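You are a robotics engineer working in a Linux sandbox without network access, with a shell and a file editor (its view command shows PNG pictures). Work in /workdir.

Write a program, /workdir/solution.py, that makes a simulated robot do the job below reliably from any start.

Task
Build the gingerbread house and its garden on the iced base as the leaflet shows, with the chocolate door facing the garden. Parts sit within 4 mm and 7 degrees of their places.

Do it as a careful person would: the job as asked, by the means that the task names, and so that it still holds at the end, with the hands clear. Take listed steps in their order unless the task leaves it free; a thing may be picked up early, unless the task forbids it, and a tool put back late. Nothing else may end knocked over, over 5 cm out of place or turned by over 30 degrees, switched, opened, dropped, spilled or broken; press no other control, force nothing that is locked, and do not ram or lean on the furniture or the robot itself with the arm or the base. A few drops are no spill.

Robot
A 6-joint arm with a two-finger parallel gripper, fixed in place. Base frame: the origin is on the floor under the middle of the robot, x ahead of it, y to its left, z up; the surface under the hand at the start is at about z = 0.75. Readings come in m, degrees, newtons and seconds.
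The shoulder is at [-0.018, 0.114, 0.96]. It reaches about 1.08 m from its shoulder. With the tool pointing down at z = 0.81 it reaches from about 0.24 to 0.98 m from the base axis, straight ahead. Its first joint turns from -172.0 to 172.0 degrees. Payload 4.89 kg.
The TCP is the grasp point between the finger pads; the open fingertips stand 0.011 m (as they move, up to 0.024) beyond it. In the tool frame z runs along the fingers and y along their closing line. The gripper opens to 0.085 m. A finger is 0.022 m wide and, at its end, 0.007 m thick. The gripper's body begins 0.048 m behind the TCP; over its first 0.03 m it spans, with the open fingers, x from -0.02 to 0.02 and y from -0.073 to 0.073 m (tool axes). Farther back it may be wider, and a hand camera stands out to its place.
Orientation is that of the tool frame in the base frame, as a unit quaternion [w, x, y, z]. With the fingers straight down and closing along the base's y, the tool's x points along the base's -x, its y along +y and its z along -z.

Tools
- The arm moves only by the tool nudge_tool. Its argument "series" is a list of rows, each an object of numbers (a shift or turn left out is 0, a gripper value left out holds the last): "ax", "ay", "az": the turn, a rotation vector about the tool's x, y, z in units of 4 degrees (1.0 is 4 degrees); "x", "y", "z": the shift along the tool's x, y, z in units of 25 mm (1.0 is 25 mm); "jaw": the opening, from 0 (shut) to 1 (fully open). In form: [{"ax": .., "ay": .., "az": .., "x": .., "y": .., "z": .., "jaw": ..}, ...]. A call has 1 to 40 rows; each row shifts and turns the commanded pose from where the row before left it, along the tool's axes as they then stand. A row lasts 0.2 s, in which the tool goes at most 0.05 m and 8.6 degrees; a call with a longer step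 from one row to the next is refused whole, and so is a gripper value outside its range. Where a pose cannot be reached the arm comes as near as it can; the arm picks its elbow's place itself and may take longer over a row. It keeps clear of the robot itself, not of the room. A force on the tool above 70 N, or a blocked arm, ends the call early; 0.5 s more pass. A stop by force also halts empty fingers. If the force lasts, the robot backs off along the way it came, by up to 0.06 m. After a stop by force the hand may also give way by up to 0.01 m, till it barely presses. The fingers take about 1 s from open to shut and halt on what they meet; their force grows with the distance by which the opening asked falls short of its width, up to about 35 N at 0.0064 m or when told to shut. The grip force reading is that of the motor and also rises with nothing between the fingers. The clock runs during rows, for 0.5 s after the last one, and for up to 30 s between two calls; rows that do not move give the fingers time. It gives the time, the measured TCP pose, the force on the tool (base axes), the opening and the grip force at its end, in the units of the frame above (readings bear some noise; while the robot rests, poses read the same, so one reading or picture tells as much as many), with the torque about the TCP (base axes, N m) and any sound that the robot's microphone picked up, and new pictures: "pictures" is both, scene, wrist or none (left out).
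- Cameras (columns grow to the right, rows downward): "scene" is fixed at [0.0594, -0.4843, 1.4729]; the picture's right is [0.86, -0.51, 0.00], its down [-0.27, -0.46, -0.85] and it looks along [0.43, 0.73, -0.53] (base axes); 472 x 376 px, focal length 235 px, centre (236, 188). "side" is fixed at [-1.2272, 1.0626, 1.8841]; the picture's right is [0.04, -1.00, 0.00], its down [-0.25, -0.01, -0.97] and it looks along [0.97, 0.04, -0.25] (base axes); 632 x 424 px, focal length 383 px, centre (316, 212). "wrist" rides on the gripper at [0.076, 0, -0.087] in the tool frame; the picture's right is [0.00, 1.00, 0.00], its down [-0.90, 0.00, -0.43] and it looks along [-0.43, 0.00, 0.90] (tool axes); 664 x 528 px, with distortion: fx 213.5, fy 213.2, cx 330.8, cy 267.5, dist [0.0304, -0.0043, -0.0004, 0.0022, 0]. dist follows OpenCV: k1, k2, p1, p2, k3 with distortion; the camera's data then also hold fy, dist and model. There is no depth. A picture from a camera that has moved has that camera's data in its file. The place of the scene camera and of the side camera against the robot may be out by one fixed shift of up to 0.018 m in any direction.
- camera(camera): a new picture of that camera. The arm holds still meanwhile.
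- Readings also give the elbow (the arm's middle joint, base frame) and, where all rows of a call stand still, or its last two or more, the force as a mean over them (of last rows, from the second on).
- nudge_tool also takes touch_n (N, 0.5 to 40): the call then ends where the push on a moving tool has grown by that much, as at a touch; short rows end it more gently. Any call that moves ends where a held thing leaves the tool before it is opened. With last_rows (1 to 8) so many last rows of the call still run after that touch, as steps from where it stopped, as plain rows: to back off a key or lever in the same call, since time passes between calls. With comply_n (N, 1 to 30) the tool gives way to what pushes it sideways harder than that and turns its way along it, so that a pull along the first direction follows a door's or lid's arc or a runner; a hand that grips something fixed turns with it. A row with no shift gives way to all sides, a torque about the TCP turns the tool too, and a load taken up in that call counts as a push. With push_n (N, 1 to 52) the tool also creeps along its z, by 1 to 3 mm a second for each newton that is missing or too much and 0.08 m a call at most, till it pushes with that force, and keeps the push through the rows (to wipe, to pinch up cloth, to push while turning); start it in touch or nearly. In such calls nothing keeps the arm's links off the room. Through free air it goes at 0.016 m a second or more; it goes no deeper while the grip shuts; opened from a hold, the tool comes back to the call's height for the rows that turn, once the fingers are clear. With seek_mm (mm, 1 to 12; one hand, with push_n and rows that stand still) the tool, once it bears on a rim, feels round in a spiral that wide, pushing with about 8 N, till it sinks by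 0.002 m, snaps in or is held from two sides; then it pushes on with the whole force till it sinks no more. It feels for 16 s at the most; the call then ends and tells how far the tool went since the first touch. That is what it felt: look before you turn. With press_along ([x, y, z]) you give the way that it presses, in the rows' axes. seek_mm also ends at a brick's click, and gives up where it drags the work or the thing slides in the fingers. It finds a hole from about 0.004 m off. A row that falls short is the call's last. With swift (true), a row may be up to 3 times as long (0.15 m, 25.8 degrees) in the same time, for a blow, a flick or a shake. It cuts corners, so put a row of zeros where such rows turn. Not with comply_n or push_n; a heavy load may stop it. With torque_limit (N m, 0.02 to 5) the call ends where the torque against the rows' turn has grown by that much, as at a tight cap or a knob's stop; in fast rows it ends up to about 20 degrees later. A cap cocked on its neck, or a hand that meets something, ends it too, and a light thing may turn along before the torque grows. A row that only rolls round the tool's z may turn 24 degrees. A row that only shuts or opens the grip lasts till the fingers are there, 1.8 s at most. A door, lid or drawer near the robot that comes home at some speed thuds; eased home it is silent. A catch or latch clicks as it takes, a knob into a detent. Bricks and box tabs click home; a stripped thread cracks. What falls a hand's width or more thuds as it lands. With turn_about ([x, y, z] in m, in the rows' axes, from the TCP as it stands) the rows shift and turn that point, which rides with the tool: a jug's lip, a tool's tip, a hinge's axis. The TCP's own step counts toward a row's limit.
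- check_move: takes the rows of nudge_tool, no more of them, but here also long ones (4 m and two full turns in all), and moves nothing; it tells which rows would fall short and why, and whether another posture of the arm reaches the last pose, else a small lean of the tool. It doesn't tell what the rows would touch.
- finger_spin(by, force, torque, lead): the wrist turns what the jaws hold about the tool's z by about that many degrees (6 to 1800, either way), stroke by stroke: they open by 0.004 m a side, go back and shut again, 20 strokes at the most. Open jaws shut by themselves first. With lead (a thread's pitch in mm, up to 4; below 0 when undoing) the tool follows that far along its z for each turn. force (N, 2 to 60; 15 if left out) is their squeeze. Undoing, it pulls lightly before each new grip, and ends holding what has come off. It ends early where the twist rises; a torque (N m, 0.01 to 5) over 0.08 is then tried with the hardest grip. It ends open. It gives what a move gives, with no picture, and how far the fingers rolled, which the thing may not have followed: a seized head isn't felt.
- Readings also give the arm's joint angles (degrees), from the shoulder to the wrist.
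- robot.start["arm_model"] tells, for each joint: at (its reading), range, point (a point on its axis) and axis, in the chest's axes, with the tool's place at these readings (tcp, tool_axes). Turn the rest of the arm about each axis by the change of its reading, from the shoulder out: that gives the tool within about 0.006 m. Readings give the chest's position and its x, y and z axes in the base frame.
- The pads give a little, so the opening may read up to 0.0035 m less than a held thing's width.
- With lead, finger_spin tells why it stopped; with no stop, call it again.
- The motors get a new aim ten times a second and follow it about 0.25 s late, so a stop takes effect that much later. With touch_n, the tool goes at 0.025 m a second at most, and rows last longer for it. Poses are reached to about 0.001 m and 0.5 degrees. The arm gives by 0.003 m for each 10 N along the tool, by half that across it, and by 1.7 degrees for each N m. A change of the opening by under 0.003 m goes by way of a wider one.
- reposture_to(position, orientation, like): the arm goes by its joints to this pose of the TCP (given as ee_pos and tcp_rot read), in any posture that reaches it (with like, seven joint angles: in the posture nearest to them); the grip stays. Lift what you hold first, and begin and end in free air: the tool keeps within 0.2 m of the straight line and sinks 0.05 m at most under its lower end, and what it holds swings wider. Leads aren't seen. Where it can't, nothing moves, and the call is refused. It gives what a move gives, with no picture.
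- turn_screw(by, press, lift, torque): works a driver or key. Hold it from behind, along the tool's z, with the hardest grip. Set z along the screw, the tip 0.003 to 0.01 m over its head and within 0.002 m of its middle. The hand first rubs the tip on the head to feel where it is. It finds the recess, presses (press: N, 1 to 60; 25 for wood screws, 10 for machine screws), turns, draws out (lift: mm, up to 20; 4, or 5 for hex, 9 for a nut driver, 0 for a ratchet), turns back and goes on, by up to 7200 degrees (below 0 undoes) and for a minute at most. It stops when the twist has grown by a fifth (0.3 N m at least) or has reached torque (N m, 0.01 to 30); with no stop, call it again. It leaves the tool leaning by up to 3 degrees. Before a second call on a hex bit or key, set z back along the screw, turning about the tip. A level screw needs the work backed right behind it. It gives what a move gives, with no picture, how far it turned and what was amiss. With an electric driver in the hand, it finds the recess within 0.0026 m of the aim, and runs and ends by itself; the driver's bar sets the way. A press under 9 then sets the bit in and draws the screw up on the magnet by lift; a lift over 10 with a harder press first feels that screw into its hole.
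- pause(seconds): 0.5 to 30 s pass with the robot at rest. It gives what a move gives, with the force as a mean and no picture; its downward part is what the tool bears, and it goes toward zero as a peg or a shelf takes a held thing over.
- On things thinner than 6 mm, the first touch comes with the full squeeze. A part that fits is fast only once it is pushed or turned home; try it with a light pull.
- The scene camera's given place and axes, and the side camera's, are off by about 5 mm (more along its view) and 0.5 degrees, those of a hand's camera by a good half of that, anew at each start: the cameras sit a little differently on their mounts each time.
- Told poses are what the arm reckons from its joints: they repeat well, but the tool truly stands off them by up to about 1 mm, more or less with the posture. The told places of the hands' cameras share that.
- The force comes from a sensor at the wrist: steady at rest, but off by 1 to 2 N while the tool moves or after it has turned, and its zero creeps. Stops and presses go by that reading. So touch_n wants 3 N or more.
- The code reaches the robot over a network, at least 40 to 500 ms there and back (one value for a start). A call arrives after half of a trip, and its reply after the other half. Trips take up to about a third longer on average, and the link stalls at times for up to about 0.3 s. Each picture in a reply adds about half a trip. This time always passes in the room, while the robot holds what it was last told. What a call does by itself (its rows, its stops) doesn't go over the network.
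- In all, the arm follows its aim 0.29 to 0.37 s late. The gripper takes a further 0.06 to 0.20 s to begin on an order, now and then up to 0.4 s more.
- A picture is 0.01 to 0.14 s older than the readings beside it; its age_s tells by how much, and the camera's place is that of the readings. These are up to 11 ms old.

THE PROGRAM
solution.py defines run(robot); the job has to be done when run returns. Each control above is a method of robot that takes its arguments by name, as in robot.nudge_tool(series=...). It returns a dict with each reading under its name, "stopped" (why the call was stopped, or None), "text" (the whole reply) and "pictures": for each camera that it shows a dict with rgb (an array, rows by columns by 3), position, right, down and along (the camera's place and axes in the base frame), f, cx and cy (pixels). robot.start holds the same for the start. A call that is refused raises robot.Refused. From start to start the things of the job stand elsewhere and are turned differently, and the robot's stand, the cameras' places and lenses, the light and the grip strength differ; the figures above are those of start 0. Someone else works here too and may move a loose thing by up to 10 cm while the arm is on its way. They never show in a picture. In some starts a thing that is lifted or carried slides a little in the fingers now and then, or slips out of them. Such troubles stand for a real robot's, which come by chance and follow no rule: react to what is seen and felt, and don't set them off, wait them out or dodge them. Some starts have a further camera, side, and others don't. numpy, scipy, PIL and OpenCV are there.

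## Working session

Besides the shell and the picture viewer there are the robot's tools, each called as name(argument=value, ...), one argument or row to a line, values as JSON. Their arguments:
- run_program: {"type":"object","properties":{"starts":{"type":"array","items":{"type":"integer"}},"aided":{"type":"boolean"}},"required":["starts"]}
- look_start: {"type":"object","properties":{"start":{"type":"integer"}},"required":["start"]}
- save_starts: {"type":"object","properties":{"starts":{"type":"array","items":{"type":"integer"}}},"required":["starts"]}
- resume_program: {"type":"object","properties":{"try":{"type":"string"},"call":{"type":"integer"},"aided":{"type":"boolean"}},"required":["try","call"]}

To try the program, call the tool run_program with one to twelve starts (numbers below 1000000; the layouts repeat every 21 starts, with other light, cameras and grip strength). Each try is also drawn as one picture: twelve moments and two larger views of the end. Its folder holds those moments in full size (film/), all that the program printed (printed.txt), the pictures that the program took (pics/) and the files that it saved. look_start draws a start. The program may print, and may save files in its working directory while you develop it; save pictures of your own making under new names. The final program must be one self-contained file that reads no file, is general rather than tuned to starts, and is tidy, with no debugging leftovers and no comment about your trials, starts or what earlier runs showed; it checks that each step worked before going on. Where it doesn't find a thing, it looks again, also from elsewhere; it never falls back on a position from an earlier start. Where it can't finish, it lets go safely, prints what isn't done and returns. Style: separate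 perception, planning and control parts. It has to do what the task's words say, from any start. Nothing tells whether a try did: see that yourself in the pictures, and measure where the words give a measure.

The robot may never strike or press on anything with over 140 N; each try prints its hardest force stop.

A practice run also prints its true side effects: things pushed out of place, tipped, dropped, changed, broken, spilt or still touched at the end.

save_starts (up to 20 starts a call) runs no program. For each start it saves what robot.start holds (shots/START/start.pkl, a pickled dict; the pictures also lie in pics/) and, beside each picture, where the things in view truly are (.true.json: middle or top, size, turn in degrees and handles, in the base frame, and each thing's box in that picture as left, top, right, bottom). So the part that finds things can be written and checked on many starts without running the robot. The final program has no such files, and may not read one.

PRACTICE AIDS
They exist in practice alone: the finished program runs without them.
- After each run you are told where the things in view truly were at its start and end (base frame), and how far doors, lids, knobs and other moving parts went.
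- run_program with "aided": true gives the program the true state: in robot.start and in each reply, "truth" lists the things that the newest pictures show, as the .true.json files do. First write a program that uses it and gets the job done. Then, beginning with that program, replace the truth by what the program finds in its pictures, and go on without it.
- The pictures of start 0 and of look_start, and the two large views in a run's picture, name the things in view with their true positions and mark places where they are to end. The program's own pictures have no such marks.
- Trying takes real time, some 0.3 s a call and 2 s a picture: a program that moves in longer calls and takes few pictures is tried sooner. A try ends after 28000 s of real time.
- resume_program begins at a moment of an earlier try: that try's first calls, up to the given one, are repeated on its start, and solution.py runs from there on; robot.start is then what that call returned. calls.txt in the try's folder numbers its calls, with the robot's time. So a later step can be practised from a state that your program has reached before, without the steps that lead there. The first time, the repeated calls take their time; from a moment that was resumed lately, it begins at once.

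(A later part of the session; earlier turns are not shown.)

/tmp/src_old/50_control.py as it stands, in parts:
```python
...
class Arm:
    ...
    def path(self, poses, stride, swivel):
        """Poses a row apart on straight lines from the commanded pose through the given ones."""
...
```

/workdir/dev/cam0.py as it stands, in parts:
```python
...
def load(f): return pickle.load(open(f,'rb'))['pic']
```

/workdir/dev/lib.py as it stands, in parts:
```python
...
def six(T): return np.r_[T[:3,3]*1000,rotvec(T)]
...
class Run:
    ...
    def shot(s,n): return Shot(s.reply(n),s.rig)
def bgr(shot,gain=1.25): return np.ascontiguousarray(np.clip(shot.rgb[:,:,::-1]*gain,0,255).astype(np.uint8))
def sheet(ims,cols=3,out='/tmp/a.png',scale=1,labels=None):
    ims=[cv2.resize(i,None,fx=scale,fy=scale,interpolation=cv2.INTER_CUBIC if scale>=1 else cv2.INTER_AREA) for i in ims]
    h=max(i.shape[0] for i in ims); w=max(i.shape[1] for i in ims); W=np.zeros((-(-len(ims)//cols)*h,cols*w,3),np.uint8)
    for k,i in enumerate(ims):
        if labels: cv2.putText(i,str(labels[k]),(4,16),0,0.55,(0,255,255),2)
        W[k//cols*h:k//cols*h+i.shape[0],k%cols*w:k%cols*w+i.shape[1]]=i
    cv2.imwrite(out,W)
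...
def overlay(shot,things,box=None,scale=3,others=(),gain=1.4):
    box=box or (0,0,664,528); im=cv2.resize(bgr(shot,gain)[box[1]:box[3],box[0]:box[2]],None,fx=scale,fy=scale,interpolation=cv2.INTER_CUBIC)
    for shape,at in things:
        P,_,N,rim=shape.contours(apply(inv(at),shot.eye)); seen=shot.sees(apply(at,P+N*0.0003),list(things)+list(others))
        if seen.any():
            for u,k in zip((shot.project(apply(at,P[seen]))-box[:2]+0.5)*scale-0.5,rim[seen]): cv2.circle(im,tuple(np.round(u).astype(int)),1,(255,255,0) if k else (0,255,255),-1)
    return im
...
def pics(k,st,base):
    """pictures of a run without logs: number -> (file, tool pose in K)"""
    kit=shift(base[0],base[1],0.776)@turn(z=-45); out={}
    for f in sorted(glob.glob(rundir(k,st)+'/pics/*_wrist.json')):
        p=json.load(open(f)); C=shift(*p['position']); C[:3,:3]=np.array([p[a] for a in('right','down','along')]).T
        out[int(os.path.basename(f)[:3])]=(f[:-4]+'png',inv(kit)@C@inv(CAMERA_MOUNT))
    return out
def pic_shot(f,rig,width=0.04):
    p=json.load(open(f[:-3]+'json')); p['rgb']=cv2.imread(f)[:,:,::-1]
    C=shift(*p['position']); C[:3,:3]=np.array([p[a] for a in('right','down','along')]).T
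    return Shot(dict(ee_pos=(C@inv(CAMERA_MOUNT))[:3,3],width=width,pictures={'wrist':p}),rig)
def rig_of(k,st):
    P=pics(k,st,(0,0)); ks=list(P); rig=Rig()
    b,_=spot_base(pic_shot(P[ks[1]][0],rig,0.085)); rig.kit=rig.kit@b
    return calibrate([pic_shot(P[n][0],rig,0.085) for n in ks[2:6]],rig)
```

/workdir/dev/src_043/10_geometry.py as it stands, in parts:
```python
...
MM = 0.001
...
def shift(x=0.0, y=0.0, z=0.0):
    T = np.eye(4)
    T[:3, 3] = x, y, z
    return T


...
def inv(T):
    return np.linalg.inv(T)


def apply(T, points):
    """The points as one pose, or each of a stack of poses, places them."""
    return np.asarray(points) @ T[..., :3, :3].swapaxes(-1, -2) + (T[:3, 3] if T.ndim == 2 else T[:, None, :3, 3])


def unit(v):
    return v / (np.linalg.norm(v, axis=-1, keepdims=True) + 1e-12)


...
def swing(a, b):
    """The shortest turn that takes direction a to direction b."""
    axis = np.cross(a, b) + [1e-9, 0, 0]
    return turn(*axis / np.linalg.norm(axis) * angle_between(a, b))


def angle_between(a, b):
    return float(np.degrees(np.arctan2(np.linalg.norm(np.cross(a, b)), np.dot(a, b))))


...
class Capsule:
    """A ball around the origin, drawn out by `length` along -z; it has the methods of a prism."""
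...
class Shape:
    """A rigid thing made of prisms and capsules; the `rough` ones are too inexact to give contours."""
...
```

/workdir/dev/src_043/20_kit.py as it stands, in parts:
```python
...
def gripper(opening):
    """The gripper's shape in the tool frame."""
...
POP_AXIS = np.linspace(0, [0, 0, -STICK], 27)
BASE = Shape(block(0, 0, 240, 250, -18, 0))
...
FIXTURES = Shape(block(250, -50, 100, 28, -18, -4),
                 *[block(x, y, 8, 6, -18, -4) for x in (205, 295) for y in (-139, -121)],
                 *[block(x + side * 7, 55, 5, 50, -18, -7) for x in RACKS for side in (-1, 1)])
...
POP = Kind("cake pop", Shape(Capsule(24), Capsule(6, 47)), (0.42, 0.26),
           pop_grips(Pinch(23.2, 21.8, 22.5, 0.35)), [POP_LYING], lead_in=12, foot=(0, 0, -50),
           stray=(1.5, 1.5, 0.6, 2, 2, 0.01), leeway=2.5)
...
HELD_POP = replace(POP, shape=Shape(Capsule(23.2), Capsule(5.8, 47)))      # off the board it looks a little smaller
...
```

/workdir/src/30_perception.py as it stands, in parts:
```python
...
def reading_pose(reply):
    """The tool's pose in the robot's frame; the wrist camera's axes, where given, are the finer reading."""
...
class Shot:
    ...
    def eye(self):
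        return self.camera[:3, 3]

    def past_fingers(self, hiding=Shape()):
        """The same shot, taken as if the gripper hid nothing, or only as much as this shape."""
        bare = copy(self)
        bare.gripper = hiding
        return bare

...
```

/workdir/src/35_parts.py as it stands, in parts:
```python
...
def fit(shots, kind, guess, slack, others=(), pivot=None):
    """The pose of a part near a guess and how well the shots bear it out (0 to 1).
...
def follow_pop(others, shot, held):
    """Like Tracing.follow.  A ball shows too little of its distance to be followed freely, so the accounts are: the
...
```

View /tmp/a.png

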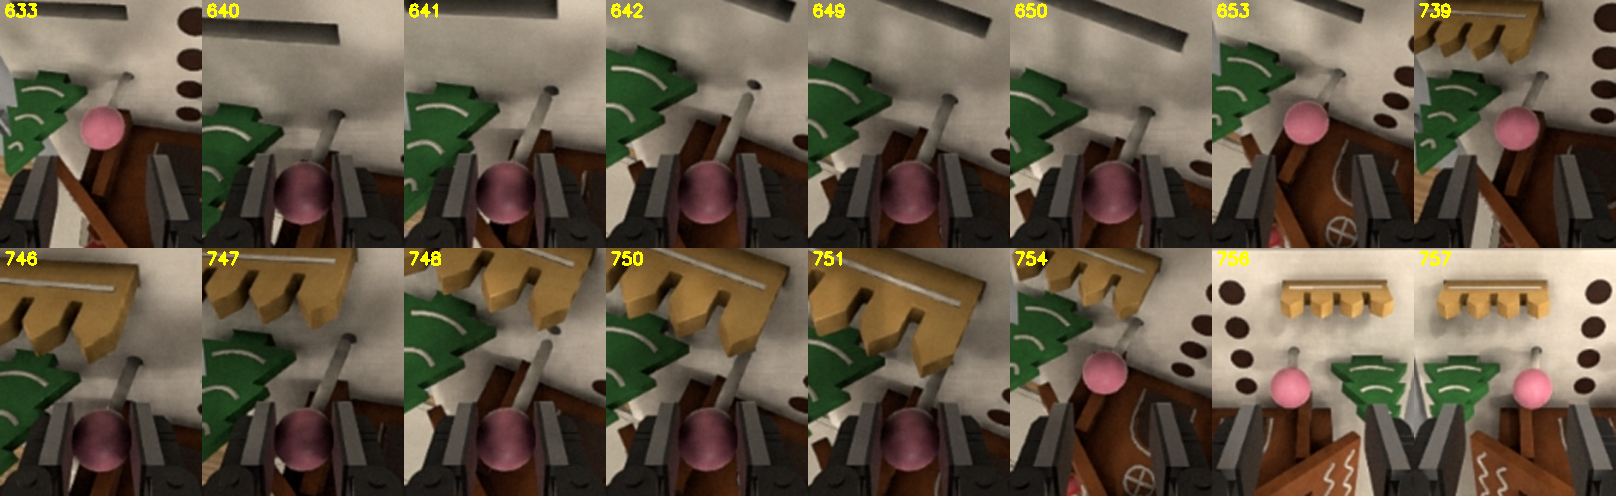

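```bash
cd /workdir; grep -A400 "#336 " runs/034_start206/log.txt | grep -E "inspect cake|search cake|trouble|=====" | sed 's/  */ /g' | cut -c1-150 | head -20; cd dev; cat > /tmp/t.py <<'EOF'
from lib import *
rows=[]
for d in sorted(glob.glob('/workdir/runs/0[34]*_start*')):
    if not os.path.exists(d+'/calls.pkl'): continue
    try: cs=pickle.load(open(d+'/calls.pkl','rb'))
    except Exception: continue
    seq=[]
    for c in cs:
        s=c['args'].get('series',[])
        if s and set(s[-1])=={'jaw'} and 19.5<s[-1]['jaw']*85<22.0:
            seq.append((round(s[-1]['jaw']*85,1),round(c['width']*1000,1),c['gripper_force'],'CRASH' if 'crash' in c['text'] else ''))
        elif c['call']!='pause' and seq:
            rows.append((d[-12:],c['n'],seq)); seq=[]
print(len(rows),np.bincount([len(r[2]) for r in rows]))
for r in rows:
    if len(r[2])>3 or max(x[2] for x in r[2])>2.2: print(r[0],r[1],[x[:3] for x in r[2]])
allx=np.array([x[:3] for r in rows for x in r[2]])
for a in np.unique(allx[:,0]):
    m=allx[allx[:,0]==a]; print(a,len(m),np.percentile(m[:,2],[5,25,50,75,95,100]),np.unique(m[:,1],return_counts=True))
EOF
python3 - < /tmp/t.py | cut -c1-260
```

```text
trouble: it has slipped in the fingers
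trouble: it is not where it was
search cake pop [ 302.24 14.82 8.14] [303.63 21.26 -5.39 41.87 -60.92 59.80] 0.94
865 [   0  800   43   12    6    2    1    1]
030_start113 275 [(21.8, 20.9, 2.4)]
030_start115 251 [(21.8, 20.5, 14.7)]
030_start117 349 [(21.8, 22.9, 1.8), (21.8, 19.6, 25.0)]
030_start117 553 [(21.8, 22.6, 0.3), (21.8, 22.6, 0.7), (21.8, 22.6, 0.0), (21.8, 22.6, 0.5), (21.8, 22.6, 1.2), (21.8, 22.6, 0.1), (21.8, 21.8, 0.4)]
031_start114 57 [(21.8, 20.1, 16.4), (21.8, 22.1, 0.5)]
032_start112 329 [(21.8, 22.4, 0.8), (21.8, 22.8, 1.0), (21.8, 20.0, 15.3)]
032_start120 253 [(21.8, 22.0, 0.7), (21.8, 22.3, 0.1), (21.8, 22.0, 0.0), (21.8, 22.3, 0.5)]
034_start209 264 [(21.8, 22.9, 2.6), (21.8, 22.4, 0.5)]
035_start206 316 [(21.8, 20.8, 3.1)]
035_start211 309 [(21.8, 22.0, 0.0), (21.5, 22.0, 0.1), (21.5, 22.0, 0.0), (21.5, 21.6, 0.5)]
035_start214 377 [(21.8, 22.3, 0.5), (21.8, 22.1, 0.0), (21.8, 22.1, 0.0), (21.8, 21.6, 0.5), (21.8, 22.1, 0.2), (21.8, 21.6, 0.6)]
038_start215 500 [(20.0, 21.1, 2.9), (20.0, 21.1, 3.1)]
039_start216 484 [(21.8, 22.6, 0.5), (21.8, 22.6, 0.0), (21.8, 22.6, 0.6), (21.8, 21.8, 0.7)]
039_start221 547 [(21.8, 22.3, 0.7), (21.8, 22.3, 0.5), (21.8, 22.3, 0.1), (21.8, 22.1, 0.6)]
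039_start221 576 [(21.8, 22.1, 0.2), (21.8, 22.3, 0.1), (21.8, 22.3, 0.5), (21.8, 22.1, 0.8)]
040_start225 361 [(21.8, 22.1, 0.5), (21.8, 22.3, 0.7), (21.8, 22.3, 0.7), (21.8, 22.3, 0.2), (21.8, 22.1, 0.4)]
040_start226 447 [(21.8, 22.1, 0.2), (21.8, 22.3, 0.7), (21.8, 22.3, 0.4), (21.8, 22.3, 0.3), (21.8, 22.1, 0.8)]
040_start227 422 [(21.8, 22.3, 0.0), (21.8, 22.3, 0.3), (21.8, 22.3, 0.3), (21.8, 22.0, 0.7)]
20.0 692 [ 0.00  0.00  0.10  0.10  0.20  3.10] (array([ 19.50,  19.60,  19.70,  19.90,  20.00,  20.10,  20.30,  20.40,  21.10]), array([  27,   24,   59,  200,  275,    3,   28,   74,    2]))
20.3 35 [ 0.00  0.00  0.00  0.10  0.10  0.20] (array([ 20.00,  20.10,  20.40,  20.70,  20.80]), array([  3,   2,   4,  15,  11]))
21.5 6 [ 0.03  0.10  0.30  0.50  0.95  1.10] (array([ 21.20,  21.60,  22.00,  22.40]), array([ 1,  2,  2,  1]))
21.8 236 [  0.08   0.30   0.50   0.80   1.73  25.00] (array([ 19.60,  20.00,  20.10,  20.50,  20.80,  20.90,  21.50,  21.60,  21.70,  21.80,  21.90,  22.00,  22.10,  22.30,  22.40,  22.50,  22.60,  22.80,  22.90]), array([  1,   1,   1,   1,   1,   1,   2,   7
```

```bash
cd /workdir/dev; cat > /tmp/t.py <<'EOF'
from lib import *
for d,n in (('030_start113',275),('030_start115',251),('030_start117',349),('031_start114',57),('032_start112',329),('035_start206',316),('034_start209',264)):
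    cs={c['n']:c for c in pickle.load(open('/workdir/runs/'+d+'/calls.pkl','rb'))}
    print(d)
    for k in range(n-4,n+3):
        c=cs[k]; s=c['args'].get('series',[])
        print('  ',k,c['call'][:5],round(c['time']-cs[k-1]['time'],1),[round(r['jaw']*85,1) for r in s if 'jaw' in r],len(s),round(c['width']*1000,1),c['gripper_force'],c['wrist_force'],(c['stopped'] or '')[:60],'heard' in c['text'] and c['text'].split('heard')[1][:20])
EOF
python3 - < /tmp/t.py | cut -c1-200
```

```text
030_start113
   271 nudge 1.5 [] 3 34.8 0.1 [5.6, 1.9, 0.3]  False
   272 nudge 1.8 [] 3 34.8 0.1 [5.0, 2.6, 0.6]  False
   273 nudge 3.1 [] 12 34.8 0.0 [-0.4, -0.1, -0.5]  False
   274 nudge 1.4 [21.8] 1 20.9 2.4 [-0.7, 0.1, -0.7]  False
   275 camer 0.0 [] 0 20.9 2.4 [-0.7, 0.1, -0.7]  False
   276 nudge 2.1 [] 5 20.9 2.7 [0.0, 0.0, -0.7]  False
   277 nudge 4.8 [] 15 20.9 2.6 [-1.2, -0.7, 0.0]  False
030_start115
   247 nudge 5.2 [35.2] 12 34.8 0.0 [-1.5, -1.7, 0.9]  False
   248 nudge 2.3 [] 3 34.8 0.2 [-1.0, -1.4, 0.6]  False
   249 nudge 3.5 [] 12 34.8 0.0 [-0.1, 0.0, -0.3]  False
   250 nudge 1.5 [21.8] 1 20.5 14.7 [0.6, 0.3, 0.0]  False
   251 camer 0.0 [] 0 20.5 14.7 [0.6, 0.3, 0.0]  False
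   252 nudge 2.0 [] 5 22.0 0.0 [-0.3, 0.3, 0.2] stopped in row 1: the held thing left the tool; the commande False
   253 nudge 5.7 [] 10 22.0 0.1 [0.1, 0.3, -0.9]  False
030_start117
   345 nudge 1.6 [] 3 34.8 0.1 [1.1, -0.7, -0.1]  False
   346 nudge 3.1 [] 12 34.8 0.0 [0.3, -0.6, -0.3]  False
   347 nudge 1.1 [21.8] 1 22.9 1.8 [0.0, -0.7, 0.4]  False
   348 nudge 1.7 [29.5, 21.8] 2 19.6 25.0 [-0.8, -0.5, 0.6]  False
   349 camer 0.0 [] 0 19.6 25.0 [-0.8, -0.5, 0.6]  False
   350 nudge 0.9 [] 5 21.8 0.2 [-0.2, -0.6, 0.1] stopped in row 1: the held thing left the tool; the commande False
   351 nudge 4.1 [] 9 22.6 0.0 [-0.2, -0.6, 0.2]  False
031_start114
   53 nudge 1.6 [28.0, 21.8] 2 22.1 0.5 [0.2, 0.1, -0.1]  False
   54 pause 1.1 [] 0 22.1 0.0 [0.3, 0.2, -0.2]  False
   55 pause 1.1 [] 0 22.1 0.5 [0.3, 0.5, 0.0]  False
   56 pause 1.1 [] 0 22.1 0.0 [0.2, 0.2, -0.4]  False
   57 nudge 1.2 [26.0] 1 26.1 0.1 [0.4, 0.0, -0.1]  False
   58 nudge 1.1 [32.0] 1 32.0 0.0 [0.3, 0.3, -0.2]  False
   59 nudge 2.1 [] 7 32.0 0.0 [0.4, -0.2, -0.5]  False
032_start112
   325 nudge 3.3 [] 12 35.2 0.1 [0.2, 0.1, 0.1]  False
   326 nudge 2.3 [21.8] 1 22.4 0.8 [0.1, 0.0, 0.8] stopped in row 1: the held thing left the tool; the commande False
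   327 nudge 1.8 [29.5, 21.8] 2 22.8 1.0 [0.2, 0.0, 0.9]  False
   328 nudge 1.8 [28.8, 21.8] 2 20.0 15.3 [0.5, 0.4, 1.2]  False
   329 camer 0.0 [] 0 20.0 15.3 [0.5, 0.4, 1.2]  False
   330 nudge 1.3 [] 5 22.0 0.8 [0.0, 0.2, 0.3] stopped in row 1: the held thing left the tool; the commande False
   331 nudge 6.1 [] 11 22.0 0.8 [0.8, 0.9, -0.7]  False
035_start206
   312 nudge 7.1 [28.2] 19 27.9 0.1 [1.1, -1.1, 1.9]  False
   313 nudge 1.8 [] 3 27.9 0.2 [0.9, -0.9, 1.7]  False
   314 nudge 3.2 [] 12 27.9 0.1 [0.3, 0.5, 0.4]  False
   315 nudge 1.5 [21.8] 1 20.8 3.1 [0.5, 0.6, 0.6]  False
   316 camer 0.0 [] 0 20.8 3.1 [0.5, 0.6, 0.6]  False
   317 nudge 2.4 [] 5 20.8 2.9 [-0.2, 0.1, -0.8]  False
   318 nudge 5.1 [] 10 20.8 2.0 [-0.7, 0.3, -0.8]  False
034_start209
   260 nudge 1.7 [29.5, 21.8] 2 22.4 0.5 [-0.5, 0.4, 0.0]  False
   261 pause 1.3 [] 0 22.4 0.7 [-0.4, 0.1, -0.2]  False
   262 pause 1.3 [] 0 22.4 0.8 [-0.5, 0.3, -0.2]  False
   263 pause 1.4 [] 0 22.4 0.3 [-0.9, 0.0, -0.6]  False
   264 camer -4.0 [] 0 22.4 0.5 [-0.5, 0.4, 0.0]  False
   265 nudge 6.4 [] 5 22.4 0.6 [0.1, -0.2, -1.1]  False
   266 nudge 5.3 [] 10 22.4 0.3 [0.3, 0.0, 0.4]  False
```

```bash
cd /workdir/dev; cat > /tmp/t.py <<'EOF'
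from lib import *
r=Run(34,206); ns=[n for n in r.pics if 328<=n][:6]
ims=[bgr(r.shot(n),1.1)[150:400,205:455] for n in ns]
r2=Run(35,213); k=[n for n,c in r2.calls.items() if 'crash' in c['text']][0]; ns2=[n for n in r2.pics if n>=k-4][:6]
ims+=[bgr(r2.shot(n),1.1)[150:400,205:455] for n in ns2]
sheet(ims,6,labels=ns+ns2)
print(r2.calls[k]['text'][-400:])
EOF
python3 - < /tmp/t.py
```

```text
925, 0.002]
wrist_force: [0.7, 0.1, 0.0]
mean force: [0.75, 0.28, -0.11]
wrist_torque: [0.0, 0.1, 0.01]
width: 0.0108
gripper_force: 12.1
joint angles: [5.7, 48.8, 0.0, 71.6, 120.5, 89.8, -39.1]
elbow: [0.3781, 0.0381, 1.2399]
joints allow a turn about the tool's z of: [210.0, -130.0]
chest position: [0.0, 0.0002, 0.9601]
chest axes: [[1.0, 0.0, 0.0], [0.0, 1.0, 0.0], [0.0, 0.0, 1.0]]
heard: crash
```

View /tmp/a.png

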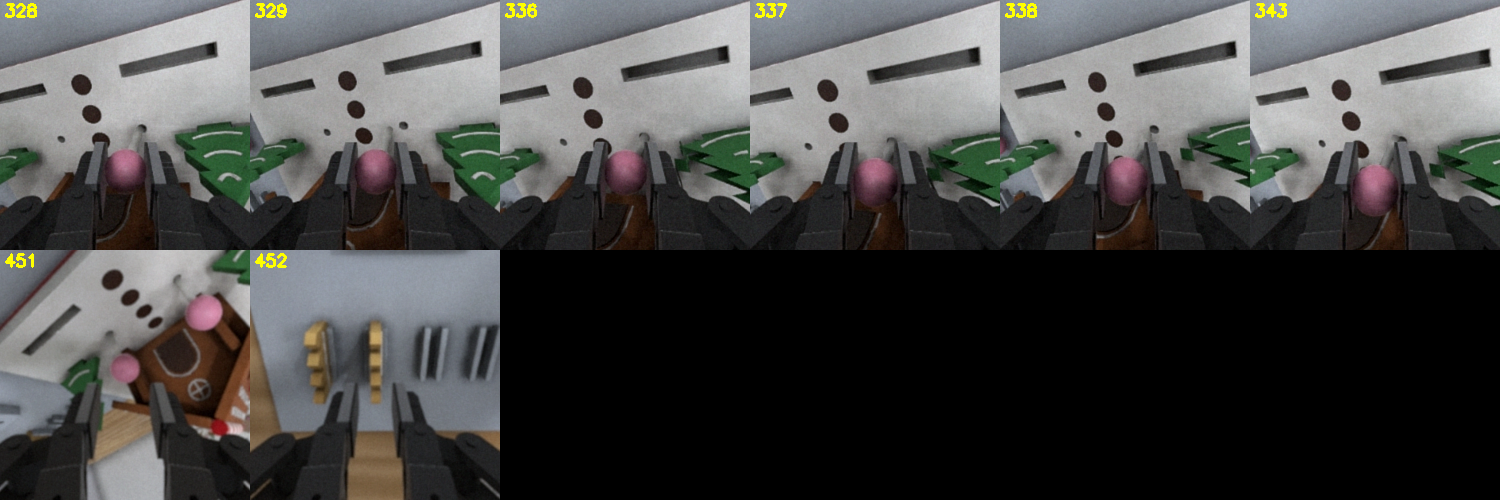

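```bash
cd /workdir/dev; cat > /tmp/t.py <<'EOF'
from lib import *
rows=[]
for d in sorted(glob.glob('/workdir/runs/0[34]*_start*')):
    if not os.path.exists(d+'/calls.pkl'): continue
    try: cs=pickle.load(open(d+'/calls.pkl','rb'))
    except Exception: continue
    for k,c in enumerate(cs):
        if c.get('carried') in (9,10) and cs[k-1].get('carried') is None:
            held=c['held']; j=k-1; ev=[]; n=0
            if 'left the tool' in c['text']: ev.append('next')
            while True:
                s=cs[j]['args'].get('series',[])
                if s and set(s[-1])!={'jaw'}: break
                if s: n+=1
                if 'left the tool' in cs[j]['text'] and s: ev.append('L')
                if cs[j]['gripper_force']>4 and s: ev.append('F%.0f'%cs[j]['gripper_force'])
                j-=1
            x,y,z=apply(held,POP_AXIS).T/MM; m=(np.abs(x)<11+3)&(z<24.2+3)
            gap=11.6-np.abs(y[m]).max()-3
            tool=inv(c['kit'])@reading_pose(c); st=c['parts'][c['carried']]
            rows.append((round(gap,1),d[-12:],c['n'],n,np.round(held[:3,3]*1000,1).tolist(),'skew %.0f'%np.degrees(np.arcsin(abs(held[1,2]))),'lean %.0f'%angle_between(tool[:3,2],[0,0,-1]),'stand' if st is not None and st[2,2]>0.9 else '',ev))
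print(len(rows))
for r in sorted(rows):
    if r[-1] or r[0]<1: print(*r)
import collections
print(sorted(collections.Counter((r[5],r[0]//1) for r in rows).items()))
EOF
python3 - < /tmp/t.py | cut -c1-900
```

```text
151
0.2 035_start206 317 1 [-4.4, 0.0, 16.1] skew 33 lean 44  []
0.2 039_start220 491 1 [-3.9, 0.0, 16.0] skew 33 lean 44  []
0.2 040_start227 438 1 [-4.1, -0.0, 16.1] skew 33 lean 44  []
0.5 044_start232 271 1 [6.1, -0.0, 15.2] skew 45 lean 0  []
0.6 030_start115 296 2 [-5.7, -0.0, 16.2] skew 44 lean 0  []
1.2 032_start112 330 3 [-4.8, -0.0, 17.5] skew 33 lean 44  ['next', 'F15', 'L']
1.2 032_start114 290 2 [-3.0, -0.0, 16.9] skew 33 lean 44  ['L']
1.2 034_start209 265 2 [-4.3, -0.0, 17.0] skew 33 lean 44  ['L']
1.2 034_start210 292 2 [-5.1, 0.0, 16.7] skew 33 lean 52  ['L']
1.2 035_start210 265 2 [-3.4, 0.0, 16.7] skew 33 lean 52  ['L']
1.2 035_start214 319 2 [-4.1, -0.0, 17.6] skew 33 lean 37  ['L']
1.2 039_start217 381 2 [-4.4, -0.0, 16.4] skew 33 lean 44  ['L']
1.8 035_start211 278 2 [6.4, -0.0, 15.3] skew 45 lean 0  ['L']
1.8 044_start241 296 2 [-6.2, -0.0, 15.2] skew 45 lean 0  ['L']
1.9 030_start117 350 2 [-6.6, 0.0, 15.6] skew 44 lean 7  ['next', 'F25']
4.0 030_start112 300 3 [-4.5, -0.0, 17.3] skew 24 lean 44  ['L', 'L']
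6.2 039_start221 577 4 [-4.2, -0.0, 17.9] skew 12 lean 36  ['L']
6.2 039_start223 477 2 [-4.2, -0.0, 16.6] skew 12 lean 44  ['L']
8.6 030_start113 329 1 [-4.7, 0.0, 17.1] skew 0 lean 36  ['L']
8.6 030_start114 269 1 [-4.3, -0.0, 17.0] skew 0 lean 44  ['L']
8.6 030_start115 252 1 [-3.5, 0.0, 16.3] skew 0 lean 36  ['next', 'F15']
8.6 030_start115 312 1 [-4.7, -0.0, 16.5] skew 0 lean 44  ['L']
8.6 030_start116 261 1 [-3.2, 0.0, 17.1] skew 0 lean 52  ['L']
8.6 030_start117 314 1 [-0.3, 0.0, 15.1] skew 0 lean 0  ['L']
[(('skew 0', np.float64(8.0)), 13), (('skew 12', np.float64(4.0)), 1), (('skew 12', np.float64(5.0)), 12), (('skew 12', np.float64(6.0)), 8), (('skew 13', np.float64(6.0)), 2), (('skew 15', np.float64(5.0)), 1), (('skew 22', np.float64(2.0)), 7), (('skew 22', np.float64(3.0)), 52), (('skew 22', np.float64(4.0)), 34), (('skew 22', np.float64(5.0)), 2), (('skew 24', np.float64(4.0)), 1), (('skew 29', np.float64(1.0)), 1), (('skew 33', np.float64(0.0)), 3), (('skew 33', np.float64(1.0)), 8), (('skew 33', np.float64(3.0)), 1), (('skew 44', np.float64(0.0)), 1), (('skew 44', np.float64(1.0)), 1), (('skew 45', np.float64(0.0)), 1), (('skew 45', np.float64(1.0)), 2)]
```

```bash
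cd /workdir/dev; cat ev_layouts.py | head -50; cat > /tmp/t.py <<'EOF'
from lib import *
import lib; lib.note=lambda *a:0
rig,sh=rig_of(43,232); pickle.dump((rig.kit,rig.mount,rig.gain),open('/tmp/rig232.pkl','wb'))
P=pics(43,232,(0.64,0.364)); th=[(BASE,np.eye(4)),(FIXTURES,np.eye(4))]
held=inv(POP.grips[92].tool); HB=replace(POP,shape=Shape(Capsule(23.2)))
ims=[]
for n in [386,387,388,390,391,392,393,394,401,402,403,406]:
    s=pic_shot(P[n][0],rig,0.0221)
    held,sup=follow_pop(th,s,held); b=s.past_fingers(gripper(0.026))
    pose=s.tool@held; sight=swing([0,0,1],unit(pose[:3,3]-s.eye)); piv=shift(*pose[:3,3])@sight
    far,fs=fit([b],HB,pose,(1,1,10,.01,.01,.01),th,piv)
    print(n,six(held),round(sup,2),'ball',round(fit([b],HB,pose,[0.01]*6,th)[1],2),'free',(inv(piv)@far)[:3,3]*1000,round(fs,2))
    ims.append(overlay(s,[(HELD_POP.shape,pose)],(280,225,380,345),2.6,gain=1.1))
sheet(ims,6)
EOF
python3 - < /tmp/t.py
```

```text
from lib import *
import lib; lib.note=lambda *a:0
kin=kin_of(None); seen={}
for d in sorted(glob.glob('/workdir/runs/0[23][0-9]_start*'))[::-1]:
    s=int(d.split('start')[1])
    if s%21 in seen or not os.path.exists(d+'/calls.pkl'): continue
    cs=pickle.load(open(d+'/calls.pkl','rb'))
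    c=next((c for c in cs if len(c['parts'])==13 and c['parts'][9] is not None and c['parts'][10] is not None),None)
    if c is None or c['n']>40: continue
    seen[s%21]=(d,c)
for lay,(d,c) in sorted(seen.items()):
    parts=leaflet(); out=[]
    for i,p in enumerate(parts): p.pose=p.seats[0] if i<9 else c['parts'][i]
    for i in (9,10):
        things=[(BASE,np.eye(4)),(FIXTURES,np.eye(4))]+[(p.kind.shape,p.pose) for k,p in enumerate(parts) if k!=i]
        pl=Planner(kin,c['kit'],things); t=time.time(); plan=pl.take(parts[i],parts[i].seats)
        o='%s cost %s%s'%((parts[i].pose[:3,3]*1000).round(),plan and round(plan.cost,1),'D' if plan and plan.rest is not None else '')
        if plan is None or plan.cost>pl.SHOVE:
            st=pl.shove(parts[i]); o+=' SHOVE '+(str([(T[:3,3]*1000).round() for T in st])+' h%.0f room %d'%(heading_of(st[0]),pl.room(st[0],SHOVING)) if st else 'none')+' %.1fs'%(time.time()-t)
        out.append(o); parts[i].pose=parts[i].seats[0]
    print(lay,*out,sep=' | ')
386 [  -4.24   -0.04   16.34 -152.24   14.97   48.01] 0.8 ball 0.58 free [-0.31  0.22 -4.12] 0.77
387 [  -4.11   -0.06   16.56 -146.46   16.89   46.52] 0.73 ball 0.71 free [-0.03  0.01  3.91] 0.73
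388 [  -2.74   -0.17   18.54 -153.41   14.57   48.41] 0.69 ball 0.62 free [-0.65 -0.69  5.84] 0.81
390 [  -2.74   -0.17   18.54 -153.41   14.57   48.41] 0.7 ball 0.58 free [-0.35 -0.76  7.65] 0.81
391 [  -2.74   -0.17   18.54 -153.41   14.57   48.41] 0.58 ball 0.42 free [-0.16 -1.36  8.64] 0.81
392 [  -3.68   -0.20   17.20 -153.55   14.52   48.43] 0.73 ball 0.73 free [ 0.16  0.01  4.30] 0.75
393 [  -3.48   -0.29   17.53 -154.17   14.31   48.65] 0.74 ball 0.67 free [-0.13 -0.17  2.24] 0.69
394 [  -3.48   -0.29   17.53 -154.17   14.31   48.65] 0.7 ball 0.6 free [ 0.34 -0.18  3.49] 0.79
401 [  -3.05   -0.29   18.15 -153.40   14.58   48.44] 0.58 ball 0.62 free [ 0.52 -1.75 13.61] 0.71
402 [  -3.05   -0.29   18.15 -153.40   14.58   48.44] 0.39 ball 0.35 free [ 0.04 -0.60 -0.92] 0.4
403 [  -3.05   -0.29   18.15 -153.40   14.58   48.44] 0.5 ball 0.35 free [  1.00   0.98 -11.02] 0.45
406 [  -3.05   -0.29   18.15 -153.40   14.58   48.44] 0.55 ball 0.4 free [ 0.25 -1.44 15.49] 0.77
```

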